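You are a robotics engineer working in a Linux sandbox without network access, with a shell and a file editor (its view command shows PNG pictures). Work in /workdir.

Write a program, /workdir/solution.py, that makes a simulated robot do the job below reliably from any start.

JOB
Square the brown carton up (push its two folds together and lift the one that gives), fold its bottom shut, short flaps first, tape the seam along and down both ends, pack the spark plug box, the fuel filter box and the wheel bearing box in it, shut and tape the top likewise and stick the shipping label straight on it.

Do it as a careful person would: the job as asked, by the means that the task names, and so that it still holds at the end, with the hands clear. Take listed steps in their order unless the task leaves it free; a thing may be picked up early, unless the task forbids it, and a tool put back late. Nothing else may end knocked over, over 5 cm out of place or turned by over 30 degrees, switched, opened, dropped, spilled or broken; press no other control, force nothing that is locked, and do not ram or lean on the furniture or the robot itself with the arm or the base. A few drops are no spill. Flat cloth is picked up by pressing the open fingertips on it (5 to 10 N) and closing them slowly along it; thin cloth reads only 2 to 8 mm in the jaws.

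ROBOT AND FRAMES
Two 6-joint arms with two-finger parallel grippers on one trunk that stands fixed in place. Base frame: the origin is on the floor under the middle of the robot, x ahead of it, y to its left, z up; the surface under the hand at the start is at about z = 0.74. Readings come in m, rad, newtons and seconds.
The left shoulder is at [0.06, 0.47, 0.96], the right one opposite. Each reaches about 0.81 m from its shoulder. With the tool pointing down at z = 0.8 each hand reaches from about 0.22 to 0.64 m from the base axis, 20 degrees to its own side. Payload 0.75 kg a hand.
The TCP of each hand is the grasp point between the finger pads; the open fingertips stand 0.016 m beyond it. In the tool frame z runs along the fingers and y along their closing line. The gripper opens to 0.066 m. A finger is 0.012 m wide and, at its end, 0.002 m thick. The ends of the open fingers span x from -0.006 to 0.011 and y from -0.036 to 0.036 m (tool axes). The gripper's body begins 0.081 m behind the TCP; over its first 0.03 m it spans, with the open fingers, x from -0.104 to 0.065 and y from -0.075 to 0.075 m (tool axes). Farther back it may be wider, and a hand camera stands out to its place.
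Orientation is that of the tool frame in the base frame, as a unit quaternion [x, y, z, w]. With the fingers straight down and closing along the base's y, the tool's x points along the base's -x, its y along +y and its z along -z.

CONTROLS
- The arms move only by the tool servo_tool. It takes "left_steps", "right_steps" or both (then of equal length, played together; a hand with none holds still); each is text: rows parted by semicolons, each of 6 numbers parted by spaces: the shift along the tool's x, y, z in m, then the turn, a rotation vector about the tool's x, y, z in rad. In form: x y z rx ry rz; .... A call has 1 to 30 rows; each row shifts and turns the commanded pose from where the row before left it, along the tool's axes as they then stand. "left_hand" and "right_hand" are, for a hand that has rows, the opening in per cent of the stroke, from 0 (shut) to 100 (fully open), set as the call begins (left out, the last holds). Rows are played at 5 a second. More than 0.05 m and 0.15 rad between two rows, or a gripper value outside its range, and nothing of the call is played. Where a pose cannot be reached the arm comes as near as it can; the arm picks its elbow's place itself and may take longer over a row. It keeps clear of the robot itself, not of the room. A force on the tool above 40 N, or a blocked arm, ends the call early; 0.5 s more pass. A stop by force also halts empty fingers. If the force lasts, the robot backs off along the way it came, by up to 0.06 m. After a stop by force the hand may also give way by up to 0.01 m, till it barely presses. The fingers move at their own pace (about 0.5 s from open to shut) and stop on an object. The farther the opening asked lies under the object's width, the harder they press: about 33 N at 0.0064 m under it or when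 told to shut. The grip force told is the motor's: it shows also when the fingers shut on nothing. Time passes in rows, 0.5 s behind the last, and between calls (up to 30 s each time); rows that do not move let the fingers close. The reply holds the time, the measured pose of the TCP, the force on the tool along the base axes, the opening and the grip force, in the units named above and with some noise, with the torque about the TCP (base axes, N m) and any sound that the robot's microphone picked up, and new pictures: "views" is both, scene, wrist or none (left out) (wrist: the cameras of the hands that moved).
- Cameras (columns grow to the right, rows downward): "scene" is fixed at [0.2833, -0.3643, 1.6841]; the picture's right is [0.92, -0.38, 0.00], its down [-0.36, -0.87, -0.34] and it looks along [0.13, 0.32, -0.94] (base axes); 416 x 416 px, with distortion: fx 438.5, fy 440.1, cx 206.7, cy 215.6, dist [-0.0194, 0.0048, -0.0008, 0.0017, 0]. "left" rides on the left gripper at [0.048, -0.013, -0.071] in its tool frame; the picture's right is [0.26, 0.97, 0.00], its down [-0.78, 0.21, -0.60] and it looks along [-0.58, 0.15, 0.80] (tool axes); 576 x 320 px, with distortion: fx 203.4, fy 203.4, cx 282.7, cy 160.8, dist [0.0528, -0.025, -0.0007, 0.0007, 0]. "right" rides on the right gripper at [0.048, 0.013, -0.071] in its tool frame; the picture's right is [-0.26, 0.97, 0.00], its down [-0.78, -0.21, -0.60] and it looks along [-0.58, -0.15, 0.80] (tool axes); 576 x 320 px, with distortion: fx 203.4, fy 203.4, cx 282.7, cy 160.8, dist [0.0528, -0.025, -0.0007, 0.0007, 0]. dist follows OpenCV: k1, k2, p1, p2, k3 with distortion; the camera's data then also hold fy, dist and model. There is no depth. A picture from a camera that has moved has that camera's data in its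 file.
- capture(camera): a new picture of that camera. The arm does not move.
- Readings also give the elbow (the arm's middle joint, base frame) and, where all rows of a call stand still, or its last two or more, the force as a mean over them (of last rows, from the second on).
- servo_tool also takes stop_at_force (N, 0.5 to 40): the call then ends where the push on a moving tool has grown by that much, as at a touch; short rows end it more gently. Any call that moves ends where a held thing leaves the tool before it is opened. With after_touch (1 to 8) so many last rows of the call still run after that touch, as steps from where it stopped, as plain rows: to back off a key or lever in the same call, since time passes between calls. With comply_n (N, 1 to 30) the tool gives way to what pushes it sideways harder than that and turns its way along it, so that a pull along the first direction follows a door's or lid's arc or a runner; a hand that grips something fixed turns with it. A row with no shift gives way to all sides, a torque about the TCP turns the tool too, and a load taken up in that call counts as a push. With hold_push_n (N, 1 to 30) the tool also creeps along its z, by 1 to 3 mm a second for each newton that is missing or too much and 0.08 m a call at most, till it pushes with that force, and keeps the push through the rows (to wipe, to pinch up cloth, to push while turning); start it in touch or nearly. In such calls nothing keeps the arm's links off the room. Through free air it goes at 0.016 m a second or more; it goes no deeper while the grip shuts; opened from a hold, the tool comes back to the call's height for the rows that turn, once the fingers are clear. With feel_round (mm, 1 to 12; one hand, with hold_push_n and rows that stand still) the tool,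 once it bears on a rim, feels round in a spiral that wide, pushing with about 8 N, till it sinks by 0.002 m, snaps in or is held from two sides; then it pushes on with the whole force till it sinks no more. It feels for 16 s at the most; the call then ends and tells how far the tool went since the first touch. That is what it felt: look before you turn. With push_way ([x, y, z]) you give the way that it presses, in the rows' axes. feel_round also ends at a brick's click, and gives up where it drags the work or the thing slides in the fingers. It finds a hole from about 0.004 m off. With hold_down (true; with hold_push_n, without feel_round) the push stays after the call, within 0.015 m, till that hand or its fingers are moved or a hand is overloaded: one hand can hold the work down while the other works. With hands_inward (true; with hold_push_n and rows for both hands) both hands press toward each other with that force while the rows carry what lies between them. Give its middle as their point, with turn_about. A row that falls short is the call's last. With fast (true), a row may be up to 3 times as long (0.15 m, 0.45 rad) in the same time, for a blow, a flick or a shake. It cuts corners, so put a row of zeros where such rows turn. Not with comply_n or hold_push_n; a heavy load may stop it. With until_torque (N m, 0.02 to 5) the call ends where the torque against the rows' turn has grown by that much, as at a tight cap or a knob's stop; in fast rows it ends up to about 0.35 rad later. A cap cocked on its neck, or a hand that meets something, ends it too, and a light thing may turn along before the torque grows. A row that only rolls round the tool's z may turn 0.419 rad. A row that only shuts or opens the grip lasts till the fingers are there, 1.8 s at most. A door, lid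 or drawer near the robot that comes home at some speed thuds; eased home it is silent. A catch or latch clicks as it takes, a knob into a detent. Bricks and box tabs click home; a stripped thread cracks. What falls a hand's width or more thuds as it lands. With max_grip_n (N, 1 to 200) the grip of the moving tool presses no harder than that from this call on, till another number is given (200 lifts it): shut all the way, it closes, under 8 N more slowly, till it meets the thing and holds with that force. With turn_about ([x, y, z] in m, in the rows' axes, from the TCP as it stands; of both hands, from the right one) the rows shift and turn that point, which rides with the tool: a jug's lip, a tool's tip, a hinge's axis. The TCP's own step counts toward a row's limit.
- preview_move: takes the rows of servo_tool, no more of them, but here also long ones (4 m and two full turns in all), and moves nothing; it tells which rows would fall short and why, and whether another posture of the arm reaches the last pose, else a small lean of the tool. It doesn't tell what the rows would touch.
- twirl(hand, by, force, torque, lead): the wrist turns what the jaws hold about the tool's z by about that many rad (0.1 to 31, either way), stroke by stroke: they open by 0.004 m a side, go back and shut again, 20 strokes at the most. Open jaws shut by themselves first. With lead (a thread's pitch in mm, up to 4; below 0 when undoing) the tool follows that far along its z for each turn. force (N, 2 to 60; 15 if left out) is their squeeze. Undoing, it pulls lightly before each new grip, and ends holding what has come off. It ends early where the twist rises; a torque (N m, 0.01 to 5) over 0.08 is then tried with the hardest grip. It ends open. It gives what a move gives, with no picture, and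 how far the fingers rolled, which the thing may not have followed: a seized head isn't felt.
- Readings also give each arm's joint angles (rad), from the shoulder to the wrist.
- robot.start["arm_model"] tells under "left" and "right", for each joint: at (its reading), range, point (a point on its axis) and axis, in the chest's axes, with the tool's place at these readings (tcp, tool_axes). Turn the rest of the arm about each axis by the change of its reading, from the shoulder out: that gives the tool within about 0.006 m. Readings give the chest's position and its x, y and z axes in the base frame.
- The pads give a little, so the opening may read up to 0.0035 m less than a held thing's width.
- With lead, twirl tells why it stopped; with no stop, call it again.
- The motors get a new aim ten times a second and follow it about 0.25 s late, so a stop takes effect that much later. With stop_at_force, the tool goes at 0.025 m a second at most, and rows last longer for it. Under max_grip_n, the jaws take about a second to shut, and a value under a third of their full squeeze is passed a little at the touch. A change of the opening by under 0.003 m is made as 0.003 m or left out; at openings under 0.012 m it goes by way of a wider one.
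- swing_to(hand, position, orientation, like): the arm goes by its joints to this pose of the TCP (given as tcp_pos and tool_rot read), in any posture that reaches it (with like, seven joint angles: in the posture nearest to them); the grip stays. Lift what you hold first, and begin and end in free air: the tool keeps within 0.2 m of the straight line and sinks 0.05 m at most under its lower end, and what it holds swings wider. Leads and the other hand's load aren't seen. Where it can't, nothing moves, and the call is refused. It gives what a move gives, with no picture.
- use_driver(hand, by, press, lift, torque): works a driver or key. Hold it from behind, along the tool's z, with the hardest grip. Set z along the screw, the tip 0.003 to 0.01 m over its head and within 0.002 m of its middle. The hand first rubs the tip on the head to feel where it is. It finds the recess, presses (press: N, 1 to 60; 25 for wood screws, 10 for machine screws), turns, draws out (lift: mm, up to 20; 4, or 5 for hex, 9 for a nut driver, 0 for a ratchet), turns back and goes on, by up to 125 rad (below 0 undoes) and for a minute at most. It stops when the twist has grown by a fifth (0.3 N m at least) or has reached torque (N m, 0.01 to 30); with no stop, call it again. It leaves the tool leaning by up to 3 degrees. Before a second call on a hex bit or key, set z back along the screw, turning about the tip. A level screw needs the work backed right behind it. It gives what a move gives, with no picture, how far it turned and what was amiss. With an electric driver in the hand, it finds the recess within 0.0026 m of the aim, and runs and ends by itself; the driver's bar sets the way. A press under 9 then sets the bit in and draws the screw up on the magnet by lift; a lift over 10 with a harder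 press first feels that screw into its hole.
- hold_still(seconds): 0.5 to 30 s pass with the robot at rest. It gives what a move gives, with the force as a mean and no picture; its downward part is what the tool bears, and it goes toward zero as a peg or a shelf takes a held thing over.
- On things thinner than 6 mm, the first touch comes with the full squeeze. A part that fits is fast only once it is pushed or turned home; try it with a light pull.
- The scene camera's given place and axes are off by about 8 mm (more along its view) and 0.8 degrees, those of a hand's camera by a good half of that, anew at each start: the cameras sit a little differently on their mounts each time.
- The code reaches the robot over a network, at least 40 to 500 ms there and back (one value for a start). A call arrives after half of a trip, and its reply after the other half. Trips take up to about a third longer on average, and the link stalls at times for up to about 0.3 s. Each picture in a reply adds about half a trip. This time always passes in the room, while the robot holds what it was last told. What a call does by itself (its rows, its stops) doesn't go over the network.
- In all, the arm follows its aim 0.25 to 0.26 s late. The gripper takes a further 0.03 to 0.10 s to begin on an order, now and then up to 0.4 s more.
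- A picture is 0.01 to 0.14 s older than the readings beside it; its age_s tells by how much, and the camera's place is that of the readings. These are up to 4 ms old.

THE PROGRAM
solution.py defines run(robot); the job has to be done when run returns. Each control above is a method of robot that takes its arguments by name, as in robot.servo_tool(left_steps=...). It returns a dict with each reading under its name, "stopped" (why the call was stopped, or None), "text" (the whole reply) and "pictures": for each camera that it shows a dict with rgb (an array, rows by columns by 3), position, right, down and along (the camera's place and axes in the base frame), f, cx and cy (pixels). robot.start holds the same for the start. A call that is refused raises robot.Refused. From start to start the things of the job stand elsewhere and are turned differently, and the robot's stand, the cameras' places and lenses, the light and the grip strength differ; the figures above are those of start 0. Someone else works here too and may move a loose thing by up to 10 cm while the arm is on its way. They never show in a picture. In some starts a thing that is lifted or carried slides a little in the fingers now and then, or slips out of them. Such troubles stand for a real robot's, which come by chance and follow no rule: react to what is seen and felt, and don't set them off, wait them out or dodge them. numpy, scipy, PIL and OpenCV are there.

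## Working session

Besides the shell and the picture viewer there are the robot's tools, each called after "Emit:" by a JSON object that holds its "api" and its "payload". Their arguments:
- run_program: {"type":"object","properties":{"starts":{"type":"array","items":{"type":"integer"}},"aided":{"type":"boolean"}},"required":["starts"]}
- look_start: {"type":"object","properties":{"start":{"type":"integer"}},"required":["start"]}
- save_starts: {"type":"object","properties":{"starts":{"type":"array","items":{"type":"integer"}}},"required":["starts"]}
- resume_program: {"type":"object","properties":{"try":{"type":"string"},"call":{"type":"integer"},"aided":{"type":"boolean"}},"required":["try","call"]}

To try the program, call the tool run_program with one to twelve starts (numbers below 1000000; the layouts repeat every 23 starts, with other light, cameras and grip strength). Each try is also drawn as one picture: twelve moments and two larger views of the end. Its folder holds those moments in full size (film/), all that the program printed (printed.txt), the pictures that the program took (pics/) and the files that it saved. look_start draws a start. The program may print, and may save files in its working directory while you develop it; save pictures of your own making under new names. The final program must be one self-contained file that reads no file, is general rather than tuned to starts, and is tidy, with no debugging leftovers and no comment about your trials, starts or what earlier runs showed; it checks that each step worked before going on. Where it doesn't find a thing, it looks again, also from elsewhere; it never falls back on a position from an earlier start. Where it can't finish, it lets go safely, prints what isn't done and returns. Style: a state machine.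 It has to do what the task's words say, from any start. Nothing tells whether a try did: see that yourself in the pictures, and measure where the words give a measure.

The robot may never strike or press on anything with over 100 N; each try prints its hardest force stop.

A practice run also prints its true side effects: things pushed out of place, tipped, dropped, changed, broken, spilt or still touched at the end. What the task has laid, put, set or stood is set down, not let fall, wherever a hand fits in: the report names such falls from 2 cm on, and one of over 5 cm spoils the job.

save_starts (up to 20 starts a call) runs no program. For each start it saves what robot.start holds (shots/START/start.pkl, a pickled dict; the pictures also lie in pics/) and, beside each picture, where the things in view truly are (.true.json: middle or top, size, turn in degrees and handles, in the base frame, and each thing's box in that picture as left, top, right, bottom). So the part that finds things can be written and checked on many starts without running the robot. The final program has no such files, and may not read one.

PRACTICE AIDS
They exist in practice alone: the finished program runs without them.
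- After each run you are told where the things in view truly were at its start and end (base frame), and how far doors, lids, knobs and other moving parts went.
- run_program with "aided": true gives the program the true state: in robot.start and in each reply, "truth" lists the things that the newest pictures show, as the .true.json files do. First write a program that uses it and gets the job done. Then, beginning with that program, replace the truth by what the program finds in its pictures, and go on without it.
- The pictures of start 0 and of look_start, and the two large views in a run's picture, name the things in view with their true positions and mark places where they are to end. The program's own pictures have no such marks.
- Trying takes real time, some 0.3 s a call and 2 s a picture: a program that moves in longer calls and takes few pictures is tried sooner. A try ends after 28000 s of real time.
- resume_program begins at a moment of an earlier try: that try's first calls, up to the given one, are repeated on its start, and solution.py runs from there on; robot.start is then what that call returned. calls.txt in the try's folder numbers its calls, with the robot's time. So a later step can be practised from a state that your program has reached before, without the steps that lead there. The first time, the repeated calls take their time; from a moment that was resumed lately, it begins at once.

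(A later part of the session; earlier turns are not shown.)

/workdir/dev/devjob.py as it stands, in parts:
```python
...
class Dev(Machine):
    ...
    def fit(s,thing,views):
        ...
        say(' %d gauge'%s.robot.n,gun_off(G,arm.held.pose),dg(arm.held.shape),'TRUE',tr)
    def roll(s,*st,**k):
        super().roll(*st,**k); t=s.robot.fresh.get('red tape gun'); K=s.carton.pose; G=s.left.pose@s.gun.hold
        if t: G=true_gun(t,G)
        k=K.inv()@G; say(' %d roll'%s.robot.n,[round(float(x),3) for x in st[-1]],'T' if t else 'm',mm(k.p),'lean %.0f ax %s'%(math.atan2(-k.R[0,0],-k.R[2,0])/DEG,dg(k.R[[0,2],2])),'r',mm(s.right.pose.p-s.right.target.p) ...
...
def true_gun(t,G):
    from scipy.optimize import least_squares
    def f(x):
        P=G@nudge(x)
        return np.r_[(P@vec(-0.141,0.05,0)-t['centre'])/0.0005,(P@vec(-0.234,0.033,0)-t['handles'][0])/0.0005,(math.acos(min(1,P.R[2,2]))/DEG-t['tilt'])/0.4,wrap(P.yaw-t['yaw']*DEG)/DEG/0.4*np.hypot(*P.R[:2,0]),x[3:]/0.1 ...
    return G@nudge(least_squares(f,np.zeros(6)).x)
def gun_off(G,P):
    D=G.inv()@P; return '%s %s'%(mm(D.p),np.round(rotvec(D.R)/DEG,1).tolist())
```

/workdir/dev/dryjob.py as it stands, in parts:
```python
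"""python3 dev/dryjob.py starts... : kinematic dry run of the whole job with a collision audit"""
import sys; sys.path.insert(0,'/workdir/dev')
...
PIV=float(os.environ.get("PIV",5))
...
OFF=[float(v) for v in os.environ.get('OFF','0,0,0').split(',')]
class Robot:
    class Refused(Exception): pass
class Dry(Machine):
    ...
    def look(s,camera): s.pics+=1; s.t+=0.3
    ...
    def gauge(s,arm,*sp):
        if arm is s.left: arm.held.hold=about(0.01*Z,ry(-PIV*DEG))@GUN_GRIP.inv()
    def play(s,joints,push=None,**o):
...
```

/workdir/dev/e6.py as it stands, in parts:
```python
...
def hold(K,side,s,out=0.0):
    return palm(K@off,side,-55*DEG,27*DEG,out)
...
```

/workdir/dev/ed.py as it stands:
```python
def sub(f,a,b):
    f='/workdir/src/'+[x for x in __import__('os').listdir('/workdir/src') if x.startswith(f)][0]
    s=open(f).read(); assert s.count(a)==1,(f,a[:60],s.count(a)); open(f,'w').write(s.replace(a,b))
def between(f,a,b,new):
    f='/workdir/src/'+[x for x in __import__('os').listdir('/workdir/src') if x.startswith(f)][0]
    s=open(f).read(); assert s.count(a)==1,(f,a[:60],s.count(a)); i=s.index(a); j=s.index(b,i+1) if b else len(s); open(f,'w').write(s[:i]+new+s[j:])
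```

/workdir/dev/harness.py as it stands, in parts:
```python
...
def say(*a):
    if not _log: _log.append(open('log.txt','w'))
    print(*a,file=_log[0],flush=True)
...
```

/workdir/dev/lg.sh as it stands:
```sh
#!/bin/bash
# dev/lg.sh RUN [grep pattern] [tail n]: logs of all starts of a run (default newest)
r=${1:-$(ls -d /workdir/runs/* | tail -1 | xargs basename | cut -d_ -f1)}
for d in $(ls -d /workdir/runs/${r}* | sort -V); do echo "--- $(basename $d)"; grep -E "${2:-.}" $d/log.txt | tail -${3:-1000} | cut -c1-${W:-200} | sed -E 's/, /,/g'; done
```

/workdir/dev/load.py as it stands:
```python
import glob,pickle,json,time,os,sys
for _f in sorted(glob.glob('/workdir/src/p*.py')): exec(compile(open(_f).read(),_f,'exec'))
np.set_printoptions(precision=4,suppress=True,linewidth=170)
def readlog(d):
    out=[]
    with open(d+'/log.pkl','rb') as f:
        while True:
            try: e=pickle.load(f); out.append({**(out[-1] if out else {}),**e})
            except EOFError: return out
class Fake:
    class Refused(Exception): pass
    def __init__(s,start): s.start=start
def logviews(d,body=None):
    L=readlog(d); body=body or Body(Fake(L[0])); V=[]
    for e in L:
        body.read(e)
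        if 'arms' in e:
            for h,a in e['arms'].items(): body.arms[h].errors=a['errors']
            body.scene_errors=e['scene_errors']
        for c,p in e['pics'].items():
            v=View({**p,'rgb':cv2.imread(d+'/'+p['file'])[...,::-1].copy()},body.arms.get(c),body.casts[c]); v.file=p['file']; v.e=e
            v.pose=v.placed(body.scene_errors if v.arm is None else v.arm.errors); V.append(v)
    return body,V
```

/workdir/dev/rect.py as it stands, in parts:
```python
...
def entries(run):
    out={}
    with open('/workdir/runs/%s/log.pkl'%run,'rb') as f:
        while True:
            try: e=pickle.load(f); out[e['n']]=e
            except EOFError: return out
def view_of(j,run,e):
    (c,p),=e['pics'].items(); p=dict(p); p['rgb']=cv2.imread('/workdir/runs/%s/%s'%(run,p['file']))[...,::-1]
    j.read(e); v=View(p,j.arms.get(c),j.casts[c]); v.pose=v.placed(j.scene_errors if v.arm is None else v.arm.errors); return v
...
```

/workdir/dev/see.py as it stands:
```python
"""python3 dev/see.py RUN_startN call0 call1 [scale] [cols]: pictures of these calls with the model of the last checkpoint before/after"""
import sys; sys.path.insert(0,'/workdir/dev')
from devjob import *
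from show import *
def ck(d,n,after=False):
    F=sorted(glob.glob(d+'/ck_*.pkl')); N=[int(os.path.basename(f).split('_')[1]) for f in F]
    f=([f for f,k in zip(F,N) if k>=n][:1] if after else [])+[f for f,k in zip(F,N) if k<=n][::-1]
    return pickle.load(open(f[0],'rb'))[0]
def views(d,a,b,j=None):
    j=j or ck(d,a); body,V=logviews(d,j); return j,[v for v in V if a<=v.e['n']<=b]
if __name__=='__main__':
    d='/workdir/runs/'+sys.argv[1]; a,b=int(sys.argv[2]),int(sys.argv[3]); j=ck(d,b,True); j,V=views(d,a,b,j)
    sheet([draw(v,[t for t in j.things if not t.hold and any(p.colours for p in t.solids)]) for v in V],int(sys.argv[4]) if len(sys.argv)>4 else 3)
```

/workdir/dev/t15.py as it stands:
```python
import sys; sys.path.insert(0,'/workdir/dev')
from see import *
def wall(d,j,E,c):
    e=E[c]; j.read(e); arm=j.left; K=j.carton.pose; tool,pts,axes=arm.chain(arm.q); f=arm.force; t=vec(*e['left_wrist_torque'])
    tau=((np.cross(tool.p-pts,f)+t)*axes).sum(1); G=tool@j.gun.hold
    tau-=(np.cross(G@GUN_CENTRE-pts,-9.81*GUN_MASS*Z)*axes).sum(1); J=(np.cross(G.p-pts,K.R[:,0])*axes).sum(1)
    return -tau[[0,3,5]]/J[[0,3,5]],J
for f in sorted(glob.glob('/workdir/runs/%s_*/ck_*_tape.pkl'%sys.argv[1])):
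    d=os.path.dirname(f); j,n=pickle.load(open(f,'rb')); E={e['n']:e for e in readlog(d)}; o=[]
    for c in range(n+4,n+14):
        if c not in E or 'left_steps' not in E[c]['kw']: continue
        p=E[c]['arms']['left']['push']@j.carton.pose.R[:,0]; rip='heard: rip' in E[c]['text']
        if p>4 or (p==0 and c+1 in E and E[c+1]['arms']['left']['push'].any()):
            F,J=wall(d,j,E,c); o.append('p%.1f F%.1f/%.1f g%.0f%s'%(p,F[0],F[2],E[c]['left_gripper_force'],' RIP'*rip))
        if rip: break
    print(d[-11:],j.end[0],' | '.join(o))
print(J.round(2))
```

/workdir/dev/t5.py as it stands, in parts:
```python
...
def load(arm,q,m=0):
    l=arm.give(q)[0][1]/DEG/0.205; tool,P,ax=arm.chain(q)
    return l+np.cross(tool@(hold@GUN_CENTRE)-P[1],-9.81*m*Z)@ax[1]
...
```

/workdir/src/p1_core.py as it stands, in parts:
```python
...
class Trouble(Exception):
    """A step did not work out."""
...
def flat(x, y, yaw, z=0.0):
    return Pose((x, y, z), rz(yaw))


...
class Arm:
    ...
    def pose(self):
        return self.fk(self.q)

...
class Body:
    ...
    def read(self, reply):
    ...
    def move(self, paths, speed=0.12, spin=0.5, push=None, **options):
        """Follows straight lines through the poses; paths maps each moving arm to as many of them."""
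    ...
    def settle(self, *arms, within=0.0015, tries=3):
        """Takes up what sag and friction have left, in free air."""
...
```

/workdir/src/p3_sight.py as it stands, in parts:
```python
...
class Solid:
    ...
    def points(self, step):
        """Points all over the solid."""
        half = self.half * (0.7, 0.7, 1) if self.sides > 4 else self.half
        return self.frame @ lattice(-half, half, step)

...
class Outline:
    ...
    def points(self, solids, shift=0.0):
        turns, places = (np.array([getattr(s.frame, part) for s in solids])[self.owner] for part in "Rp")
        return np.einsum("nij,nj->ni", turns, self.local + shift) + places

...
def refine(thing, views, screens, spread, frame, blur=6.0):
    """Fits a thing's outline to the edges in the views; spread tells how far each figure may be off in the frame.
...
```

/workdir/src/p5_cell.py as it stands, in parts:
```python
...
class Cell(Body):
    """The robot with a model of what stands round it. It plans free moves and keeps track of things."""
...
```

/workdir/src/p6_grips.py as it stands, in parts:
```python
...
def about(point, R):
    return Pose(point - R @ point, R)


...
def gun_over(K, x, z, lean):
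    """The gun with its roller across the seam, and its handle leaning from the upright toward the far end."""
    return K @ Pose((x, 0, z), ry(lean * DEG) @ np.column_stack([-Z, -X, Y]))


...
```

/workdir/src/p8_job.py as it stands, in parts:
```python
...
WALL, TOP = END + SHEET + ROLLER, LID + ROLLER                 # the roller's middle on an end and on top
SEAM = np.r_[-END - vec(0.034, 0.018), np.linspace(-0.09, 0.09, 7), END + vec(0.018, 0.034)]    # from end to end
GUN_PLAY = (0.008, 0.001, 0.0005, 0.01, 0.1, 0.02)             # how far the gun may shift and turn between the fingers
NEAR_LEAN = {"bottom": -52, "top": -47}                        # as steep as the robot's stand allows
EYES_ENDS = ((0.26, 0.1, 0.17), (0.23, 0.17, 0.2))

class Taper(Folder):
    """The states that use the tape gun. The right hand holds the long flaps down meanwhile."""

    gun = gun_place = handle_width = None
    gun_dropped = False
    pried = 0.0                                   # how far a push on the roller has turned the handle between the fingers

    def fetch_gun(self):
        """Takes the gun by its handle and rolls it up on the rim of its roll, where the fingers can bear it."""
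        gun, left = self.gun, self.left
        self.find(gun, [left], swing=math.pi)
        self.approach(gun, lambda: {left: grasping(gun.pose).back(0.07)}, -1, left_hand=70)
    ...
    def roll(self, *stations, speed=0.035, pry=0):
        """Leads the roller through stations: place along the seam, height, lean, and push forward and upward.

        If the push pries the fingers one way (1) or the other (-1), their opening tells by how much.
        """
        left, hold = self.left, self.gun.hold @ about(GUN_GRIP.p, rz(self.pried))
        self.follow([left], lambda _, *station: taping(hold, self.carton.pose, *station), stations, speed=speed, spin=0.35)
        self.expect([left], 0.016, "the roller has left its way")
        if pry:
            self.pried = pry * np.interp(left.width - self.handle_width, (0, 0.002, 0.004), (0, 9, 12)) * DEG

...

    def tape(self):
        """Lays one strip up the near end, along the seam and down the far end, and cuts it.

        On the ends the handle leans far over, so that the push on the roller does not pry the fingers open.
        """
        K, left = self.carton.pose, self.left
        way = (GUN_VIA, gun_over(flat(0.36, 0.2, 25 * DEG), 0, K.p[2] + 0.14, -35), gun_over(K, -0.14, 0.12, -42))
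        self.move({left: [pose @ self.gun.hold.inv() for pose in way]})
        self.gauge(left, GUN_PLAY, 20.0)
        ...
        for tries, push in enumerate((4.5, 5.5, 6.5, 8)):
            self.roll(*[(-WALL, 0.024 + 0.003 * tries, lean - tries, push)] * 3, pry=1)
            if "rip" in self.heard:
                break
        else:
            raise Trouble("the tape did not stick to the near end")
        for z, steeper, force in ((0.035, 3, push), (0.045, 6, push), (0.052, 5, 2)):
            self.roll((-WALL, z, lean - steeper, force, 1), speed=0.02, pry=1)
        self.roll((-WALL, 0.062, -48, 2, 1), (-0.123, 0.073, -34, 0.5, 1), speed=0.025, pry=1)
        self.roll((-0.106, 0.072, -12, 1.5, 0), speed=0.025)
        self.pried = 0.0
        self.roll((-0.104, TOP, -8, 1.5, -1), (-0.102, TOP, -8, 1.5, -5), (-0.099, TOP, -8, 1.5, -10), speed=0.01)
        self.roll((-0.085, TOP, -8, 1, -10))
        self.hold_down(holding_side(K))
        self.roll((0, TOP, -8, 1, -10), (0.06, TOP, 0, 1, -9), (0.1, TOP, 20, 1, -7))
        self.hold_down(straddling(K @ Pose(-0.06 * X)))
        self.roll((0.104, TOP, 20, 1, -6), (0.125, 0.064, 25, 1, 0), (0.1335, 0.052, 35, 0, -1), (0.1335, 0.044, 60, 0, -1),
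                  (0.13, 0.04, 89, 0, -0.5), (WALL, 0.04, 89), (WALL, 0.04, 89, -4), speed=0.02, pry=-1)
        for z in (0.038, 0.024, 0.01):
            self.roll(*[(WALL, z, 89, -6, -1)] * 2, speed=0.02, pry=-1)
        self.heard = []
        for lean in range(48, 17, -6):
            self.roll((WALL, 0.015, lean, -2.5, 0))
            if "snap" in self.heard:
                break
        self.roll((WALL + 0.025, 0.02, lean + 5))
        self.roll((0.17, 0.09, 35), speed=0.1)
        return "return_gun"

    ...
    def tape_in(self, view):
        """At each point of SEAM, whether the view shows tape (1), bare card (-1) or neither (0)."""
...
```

View /workdir/v/a.png

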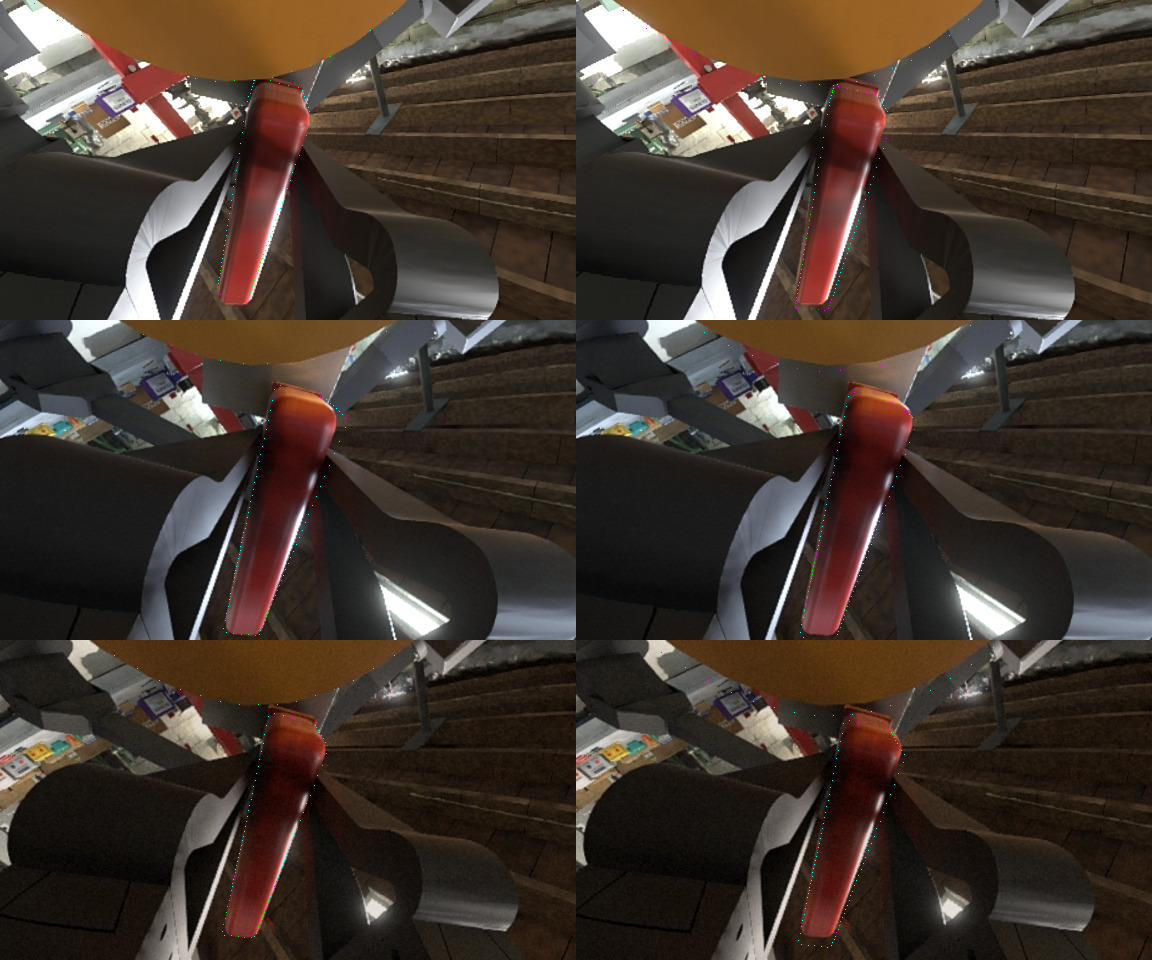

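```bash
cd /workdir/dev; python3 - <<'E'
from ed import *
sub('p8','gun = gun_place = handle_width = None','gun = gun_place = gun_hold = handle_width = None')
sub('p8','left, hold = self.left, self.gun.hold @ about(GUN_GRIP.p, rz(self.pried))','left, hold = self.left, self.gun_hold @ about(GUN_GRIP.p, rz(self.pried))')
between('p8','    def tape(self):','        self.roll((-WALL, 0.062','''    def take_aim(self):
        """Brings the gun to the carton and looks where its roller is: the scene camera shows best how it points."""
        gun, left, K = self.gun, self.left, self.carton.pose
        way = (GUN_VIA, gun_over(flat(0.36, 0.2, 25 * DEG), 0, K.p[2] + 0.14, -35), gun_over(K, -0.14, 0.12, -42))
        self.move({left: [pose @ gun.hold.inv() for pose in way]})
        self.gauge(left, GUN_PLAY, 20.0)
        refine(gun, [self.look("scene")], [], (0.002, 0.002, 0.004, 0, 0.06), left.pose)
        self.gun_hold, self.handle_width, self.pried = left.pose.inv() @ gun.pose, left.width, 0.0
        left.probe = gun.hold.p

    def tape(self):
        """Lays one strip up the near end, along the seam and down the far end, and cuts it.

        On the ends the handle leans far over, so that the push on the roller hardly pries the fingers open.
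        """
        K, (low, lean) = self.carton.pose, LEGS[self.end]
        self.take_aim()
        self.roll((-WALL - 0.009, 0.035, lean), speed=0.06)
        self.settle(self.left)
        self.heard = []
        self.roll((-WALL, low, lean), speed=0.02)
        for tries, push in enumerate((4.5, 5.5, 6.5, 8)):
            start = low + 0.006 * tries
            self.roll(*[(-WALL, start, lean - 3 * tries, push)] * 3, pry=1)
            if "rip" in self.heard:
                break
        else:
            raise Trouble("the tape did not stick to the near end")
        for z in np.linspace(start, 0.045, 4)[1:]:
            self.roll((-WALL, z, np.interp(z, (low, 0.045), (lean, lean - 9)), push, 1), speed=0.02, pry=1)
        self.roll((-WALL, 0.052, lean - 8, 2, 1), speed=0.02, pry=1)
''')
sub('p8','''NEAR_LEAN = {"bottom": -52, "top": -47}                        # as steep as the robot's stand allows
''','''LEGS = {"bottom": (0.01, -49), "top": (0.014, -44)}           # the roller's lowest place on the ends, and its lean there
''')
sub('p8','for z in (0.038, 0.024, 0.01):','for z in (0.038, 0.026, low):')
sub('p8','''            self.roll((WALL, 0.015, lean, -2.5, 0))
            if "snap" in self.heard:''','''            self.roll((WALL, 0.018, lean, -2.5, 0))
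            if self.heard[-1:] == ["snap"]:''')
s=open('devjob.py').read()
s=s.replace("    def roll(s,","""    def take_aim(s):
        super().take_aim(); t=s.robot.fresh.get('red tape gun'); G=s.left.pose@s.gun.hold
        say(' %d aim'%s.robot.n,gun_off(G,s.gun.pose),'TRUE',gun_off(G,true_gun(t,G)) if t else '')
    def roll(s,""")
open('devjob.py','w').write(s)
s=open('dryjob.py').read().replace("class Robot:","load.refine=lambda t,*a:None\nclass Robot:").replace("        if arm is s.left: arm.held.hold=about(0.01*Z,ry(-PIV*DEG))@GUN_GRIP.inv()","        if arm is s.left: arm.held.hold=about(0.01*Z,ry(-PIV*DEG))@GUN_GRIP.inv(); arm.held.pose=arm.pose@arm.held.hold"); open('dryjob.py','w').write(s)
E
cd ..; F='^(tape)|TROUBLE|Error'
(python3 dev/dryjob.py 6 4 2>&1| grep -E "$F" > v/d1.txt) & (PIV=8 python3 dev/dryjob.py 15 18 2>&1| grep -E "$F" > v/d2.txt); wait; cat v/d1.txt v/d2.txt | cut -c1-220
```

```text
tapeb l:q4 9(6); :apart 14(4@96); l:stand 13(4@81)
tapet l:stand 16(6@84); :apart 14(4@96)
tapeb l:q4 11(15); :apart 14(18@96); l:stand 13(18@81)
tapet l:stand 19(18@90); :apart 14(18@96); r:bend 40(18)
```

Emit:
{"api": "resume_program", "payload": {"try": "102_start12", "call": 637, "aided": true}}

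```text
start 12: the program ran to its end; ended at 1126 s after 57 calls; force stops 0; side effects: none; picture: runs/106_start12/film.png
truly, at the start (base frame, m): spark plug box middle [0.286, -0.316, 0.759], turned -88.0 degrees; brown carton inside top [0.367, 0.108, 0.818], turned -84.0 degrees; fuel filter box middle [0.362, -0.338, 0.763], turned -88.0 degrees; wheel bearing box middle [0.363, -0.228, 0.758], turned -88.0 degrees; shipping label middle [0.491, -0.299, 0.821], turned -88.0 degrees; brown carton left bottom flap middle [0.324, 0.139, 0.748], turned to 0.0 degrees (shut 90.0, open 0.0); brown carton front bottom flap middle [0.323, 0.103, 0.742], turned to 0.0 degrees (shut 90.0, open 0.0); label feeder middle [0.517, -0.298, 0.783], turned -88.0 degrees; brown carton left wall middle [0.408, 0.147, 0.748], turned to 2.0 degrees (shut 90.0, open 0.0); spares board middle [0.41, -0.281, 0.743], turned -88.0 degrees; brown carton back bottom flap middle [0.339, -0.046, 0.751], turned to 0.0 degrees (shut 90.0, open 0.0); brown carton left top flap middle [0.493, 0.156, 0.748], turned to 0.0 degrees (shut 90.0, open 0.0); brown carton back wall middle [0.427, -0.037, 0.751], turned to 178.0 degrees (shut 90.0, open 0.0); brown carton front top flap middle [0.5, 0.122, 0.742], turned to 0.0 degrees (shut 90.0, open 0.0); brown carton right bottom flap middle [0.346, -0.08, 0.744], turned to -0.0 degrees (shut 90.0, open 0.0); brown carton back top flap middle [0.516, -0.028, 0.751], turned to 0.0 degrees (shut 90.0, open 0.0)
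truly, at the end (base frame, m): brown carton middle [0.371, 0.124, 0.792], turned 43.0 degrees; shipping label middle [0.491, -0.299, 0.821], turned -88.0 degrees; brown carton right top flap middle [0.481, 0.119, 0.839], turned to 90.1 degrees (shut 90.0, open 0.0); brown carton left top flap middle [0.371, 0.021, 0.839], turned to 90.0 degrees (shut 90.0, open 0.0); brown carton right wall middle [0.508, 0.146, 0.792], turned to 87.5 degrees (shut 90.0, open 0.0); brown carton left wall middle [0.344, -0.006, 0.792], turned to 87.5 degrees (shut 90.0, open 0.0); red tape gun middle [0.519, 0.353, 0.775], turned 9.0 degrees; brown carton front top flap middle [0.397, 0.096, 0.843], turned to 90.3 degrees (shut 90.0, open 0.0); brown carton back top flap middle [0.455, 0.044, 0.843], turned to 90.3 degrees (shut 90.0, open 0.0); tape gun board middle [0.52, 0.352, 0.743], turned -80.0 degrees; brown carton back wall middle [0.481, 0.016, 0.792], turned to 92.5 degrees (shut 90.0, open 0.0); spares board middle [0.41, -0.281, 0.743], turned -88.0 degrees; label feeder middle [0.517, -0.298, 0.783], turned -88.0 degrees; carton leaflet middle [0.733, -0.087, 0.873], turned -95.0 degrees
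truly, parts that move: brown carton left bottom flap turns from 90 (shut) to 0 (open) degrees: 0 at the start, 0 to 0 on the way, 0 at the end; brown carton front bottom flap turns from 90 (shut) to 0 (open) degrees: 0 at the start, 0 to 0 on the way, 0 at the end; brown carton left wall turns from 90 (shut) to 0 (open) degrees: 2 at the start, 2 to 87.5 on the way, 87.5 at the end; brown carton back bottom flap turns from 90 (shut) to 0 (open) degrees: 0 at the start, 0 to 0 on the way, 0 at the end; brown carton left top flap turns from 90 (shut) to 0 (open) degrees: 0 at the start, 0 to 90 on the way, 90 at the end; brown carton back wall turns from 90 (shut) to 0 (open) degrees: 178 at the start, 92.5 to 178 on the way, 92.5 at the end; brown carton front top flap turns from 90 (shut) to 0 (open) degrees: 0 at the start, 0 to 90.3 on the way, 90.3 at the end; brown carton right bottom flap turns from 90 (shut) to 0 (open) degrees: -0 at the start, -0 to -0 on the way, -0 at the end
Not done: stick the label straight on it.
```

```bash
cd /workdir; dev/lg.sh "" "." | cut -c1-130 | sed 's/ r \[[-0-9,]*\]//'; python3 dev/t15.py 106
```

```text
--- 106_start12
RESUMED (np.float64(0.0),'105_start12','ck_637_tape.pkl')
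== tape top call 637 t1006
 640 gauge [3,3,15] [-0.2,-4.4,0.7] [] TRUE [1,2,1] [0.9,0.1,0.9]
 641 aim [-1,0,-12] [0.0,4.0,0.0] TRUE [-3,-1,-14] [1.0,4.5,0.1]
 642 roll [-0.134,0.035,-44.0] T [-137,-2,35] lean -44 ax [1,0] dw0.0
 646 roll [-0.125,0.014,-44.0] T [-123,-3,16] lean -44 ax [1,0] dw0.0
 647 roll [-0.125,0.014,-44.0,4.5] T [-123,-1,12] lean -43 ax [0,0] dw0.6
  #648 heard: rip
 648 roll [-0.125,0.02,-47.0,5.5] T [-123,-2,13] lean -44 ax [0,0] dw1.6
 649 roll [-0.125,0.028,-48.161,5.5,1.0] T [-123,-1,17] lean -45 ax [-1,-1] dw3.2
  #650 heard: rip
 650 roll [-0.125,0.037,-50.581,5.5,1.0] T [-123,-1,30] lean -48 ax [-1,-1] dw4.0
  #651 heard: rip
 651 roll [-0.125,0.045,-53.0,5.5,1.0] T [-122,1,41] lean -51 ax [-1,-1] dw4.1
 652 roll [-0.125,0.052,-52.0,2.0,1.0] T [-122,2,52] lean -51 ax [-1,-1] dw4.1
 653 roll [-0.123,0.073,-34.0,0.5,1.0] T [-114,2,78] lean -36 ax [-2,-1] dw3.2
 654 roll [-0.106,0.072,-12.0,1.5,0.0] T [-72,3,83] lean -21 ax [-1,0] dw0.4
  #655 heard: rip
 655 roll [-0.099,0.064,-8.0,1.5,-10.0] T [-93,3,65] lean -9 ax [-1,0] dw0.0
  #656 heard: rip
 656 roll [-0.085,0.064,-8.0,1.0,-10.0] T [-82,3,65] lean -9 ax [0,0] dw0.0
  #661 heard: rip,rip,rip,rip,rip
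  #662 heard: rip
 662 roll [0.1,0.064,20.0,1.0,-7.0] T [104,2,65] lean 19 ax [1,0] dw0.0
  #669 heard: rip
 669 exp the roller has left it: l[3,8,0] F[14,5,-11]
 669 roll [0.125,0.04,89.0,-4.0] T [130,5,43] lean 89 ax [0,0] dw0.1
 670 roll [0.125,0.038,89.0,-6.0,-1.0] T [131,5,41] lean 88 ax [0,0] dw0.3
  #671 heard: rip
 671 roll [0.125,0.026,89.0,-6.0,-1.0] T [131,4,14] lean 84 ax [1,-1] dw1.2
  #672 heard: rip
 672 roll [0.125,0.014,89.0,-6.0,-1.0] T [131,3,8] lean 85 ax [1,-1] dw1.9
  #673 heard: snap,rip
 673 roll [0.125,0.018,48.0,-2.5,0.0] T [131,8,13] lean 45 ax [3,1] dw4.0
 674 roll [0.125,0.018,42.0,-2.5,0.0] T [133,7,12] lean 39 ax [3,1] dw4.0
 675 roll [0.125,0.018,36.0,-2.5,0.0] T [136,7,13] lean 32 ax [2,1] dw3.8
 676 roll [0.125,0.018,30.0,-2.5,0.0] T [138,7,14] lean 26 ax [3,1] dw3.8
  #677 heard: snap
 677 roll [0.125,0.018,24.0,-2.5,0.0] T [139,7,17] lean 20 ax [3,1] dw4.0
 678 roll [0.15,0.02,29.0] T [172,7,16] lean 23 ax [2,1] dw4.0
 679 roll [0.17,0.09,35.0] T [191,7,86] lean 29 ax [1,1] dw4.0
== return_gun top call 679 t1101
 681 gauge [4,-3,-8] [0.0,2.5,-1.1] [] TRUE [3,-4,-2] [-1.2,2.0,-0.8]
== check_seam top call 690 t1123
 694 fit carton ok v3 0.67/719 d2,0.8 [424,69,792] h43.6 [0,90,91,91,91] TRUE [426,70,792] h42.8 s2.7 Bt90 Ft90 Lt90 Rt90
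  tape l ..######### legs ['#####################-----------']
  tape r #########.. legs ['###############################.']
STOP before fetch_label top call 694 t1125
END t1125 wall 216 calls 694 undone 1
106_start12 t p0.0 F1.4/0.2 g20 | p4.5 F4.7/3.6 g20 | p5.5 F-0.3/4.7 g20 RIP
[-0.54  0.09  0.21  0.08 -0.13 -0.1 ]
```

```bash
cd /workdir; python3 - <<'E'
import sys; sys.path.insert(0,'/workdir/dev')
from rect import *
ims=[]
for run,pat in (('106_start12','ck_690*'),('102_start12','ck_683*'),('102_start12','ck_367*')):
    j,n=pickle.load(open(glob.glob('runs/%s/%s'%(run,pat))[0],'rb')); E=entries(run)
    cs=[c for c in range(n+1,n+7) if c in E and E[c]['pics'] and 'scene' not in E[c]['pics']][:2]
    row=[view_of(j,run,E[c]).rgb for c in cs]; ims.append(np.hstack(row))
cv2.imwrite('v/a.png',np.vstack(ims)[...,::-1])
E
```

```text
(no output)
```

View /workdir/v/a.png

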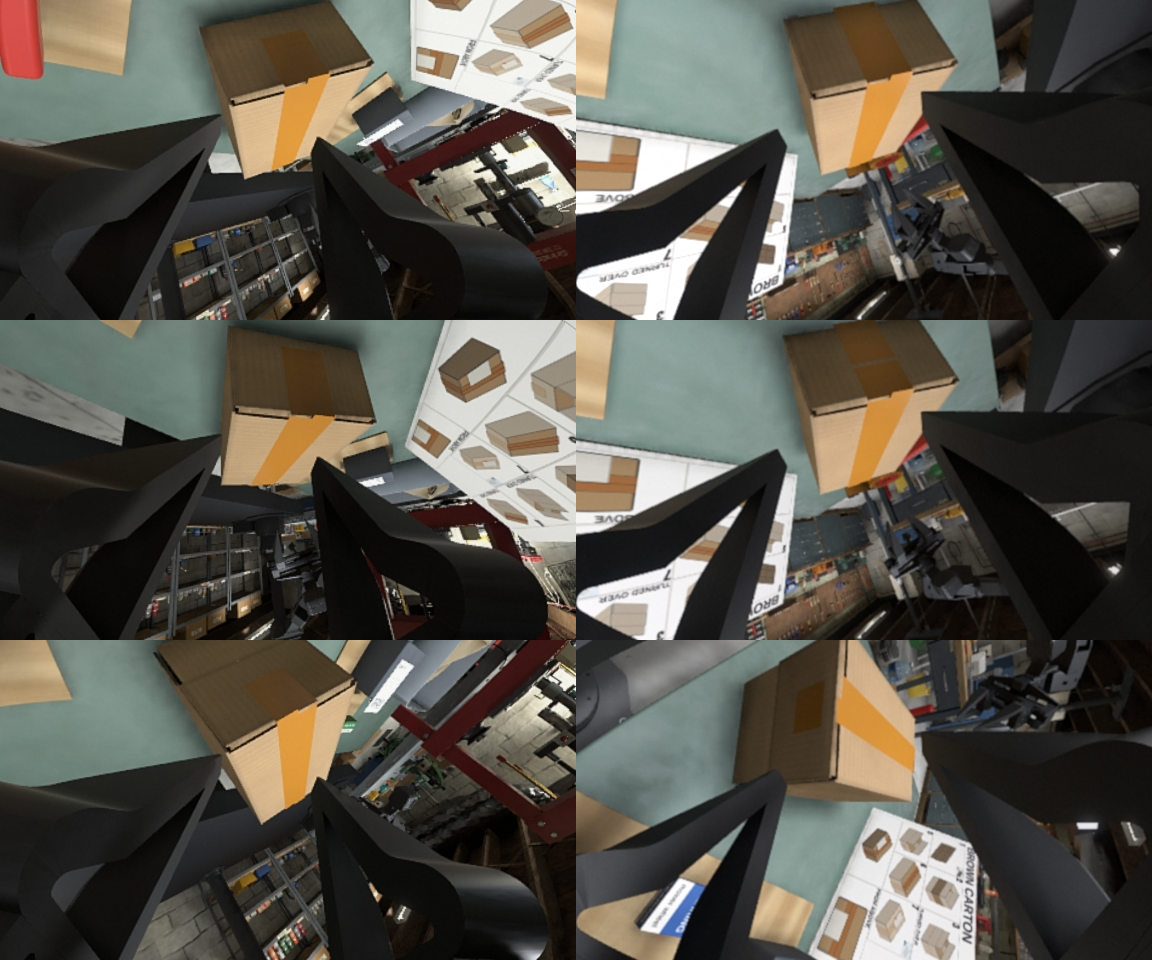

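```bash
cd /workdir/dev; python3 - <<'E'
from ed import *
sub('p8','np.r_[-END - vec(0.034, 0.018), np.linspace(-0.09, 0.09, 7), END + vec(0.018, 0.034)]    # from end to end','np.r_[-END - vec(0.034, 0.024, 0.013), np.linspace(-0.1, 0.1, 11), END + vec(0.013, 0.024, 0.034)]     # end to end')
sub('p8','''        self.roll((-WALL, 0.052, lean - 8, 2, 1), speed=0.02, pry=1)
''','''        self.roll((-WALL, 0.052, lean - 8, 2, 1), speed=0.02, pry=1)
        self.heard = []
''')
sub('p8','''        self.roll((-0.085, TOP, -8, 1, -10))
''','''        self.roll((-0.085, TOP, -8, 1, -10))
        if "snap" in self.heard:
            print("The tape tore at the edge; beginning a new strip.")
            self.roll((-0.085, TOP, -8), (-0.1, 0.13, -20))
            return "tape"
''')
E
cat > t17.py <<'E'
from rect import *
for f in sorted(glob.glob('/workdir/runs/%s_*/ck_*_check_seam.pkl'%sys.argv[1])):
    run=f.split('/')[-2]; j,n=pickle.load(open(f,'rb')); E=entries(run)
    nxt=sorted(g for g in glob.glob('/workdir/runs/%s/ck_*.pkl'%run) if int(g.split('ck_')[1][:3])>n)
    m=int(nxt[0].split('ck_')[1][:3]) if nxt else max(E); j.carton.taped=True; o=[]; group=[]
    for c in range(n+1,min(m,n+9)+1):
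        if E[c]['pics']:
            group.append(view_of(j,run,E[c]))
        if group and (c==m or c==n+9 or not E[c+1]['pics'] or len(group)==3):
            Cell.fit(j,j.carton,group); o+=[''.join('-.#'[int(x)+1] for x in Taper.tape_in(j,v)) for v in group if v.arm]; group=[]
    print(run[-7:],j.end[0],*o)
E
python3 t17.py '10[2-6]'
```

```text
start12 b ...############## .....########-... ...#############. ...--#########...
start12 b ...############## .....########-... ...#############. ...--#########...
start12 t ....############# ##############...
start14 b ....############# --.##########.... ...###########--- #--###########...
start14 b ...############## #############....
start16 b ...############## ###-#####----....
start16 t ...############## #############....
start17 b ...############## ....#########.... ...###########-## ##############...
start17 t ...############## ##############...
start19 b .....############ #########-----...
_start2 b ...############## ....########-.... ...############## ##############...
_start2 t ....############# ##############...
start20 b ...############.. #############....
start20 t ...############## #############....
_start7 b ...############## -###---------.... ...############## ###--.--------...
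_start7 t ...############## ############.....
start12 b ...############## .....########-... ...#############. ...#-#########...
start12 t ...############## ##############...
start12 t ....############# ##############...
```

```bash
cd /workdir; wc src/*.py; ls dev
```

```text
   523   2813  22684 src/p1_core.py
   230   1457  10877 src/p2_survey.py
   193   1283  10066 src/p3_sight.py
    88    585   4214 src/p4_things.py
   184   1055   8777 src/p5_cell.py
   151   1184   7212 src/p6_grips.py
   319   2123  18009 src/p7_carton.py
   351   2194  18789 src/p8_job.py
    86    413   4004 src/p9_machine.py
  2125  13107 104632 total
__pycache__
base.py
bot.py
calls.py
cam.py
crop.py
design.py
devjob.py
dry.py
dry2.sh
dryjob.py
e1.py
e10.py
e11.py
e12.py
e13.py
e14.py
e15.py
e16.py
e17.py
e18.py
e19.py
e2.py
e20.py
e21.py
e22.py
e23.py
e24.py
e25.py
e26.py
e27.py
e28.py
e29.py
e3.py
e30.py
e31.py
e32.py
e33.py
e34.py
e35.py
e36.py
e37.py
e38.py
e39.py
e4.py
e40.py
e5.py
e6.py
e7.py
e8.py
e9.py
ed.py
f1.py
f10.py
f11.py
f2.py
f3.py
f4.py
f5.py
f6.py
f7.py
f8.py
f9.py
felt.py
fit1.py
fric.py
g1.py
geo.py
harness.py
lg.sh
load.py
mkworlds.py
mkworlds2.py
mont.py
ortho.py
plan.py
pnp.py
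rect.py
s1.py
see.py
show.py
steps.py
t1.py
t10.py
t11.py
t12.py
t13.py
t14.py
t15.py
t16.py
t17.py
t2.py
t20.py
t21.py
t22.py
t23.py
t24.py
t25.py
t26.py
t27.py
t28.py
t29.py
t3.py
t30.py
t31.py
t32.py
t33.py
t34.py
t35.py
t36.py
t37.py
t38.py
t39.py
t4.py
t40.py
t41.py
t42.py
t43.py
t5.py
t50.py
t6.py
t60.py
t61.py
t62.py
t63.py
t7.py
t8.py
t9.py
truth0.py
txt.py
use.sh
world.py
worlds.pkl
worlds2.pkl
```

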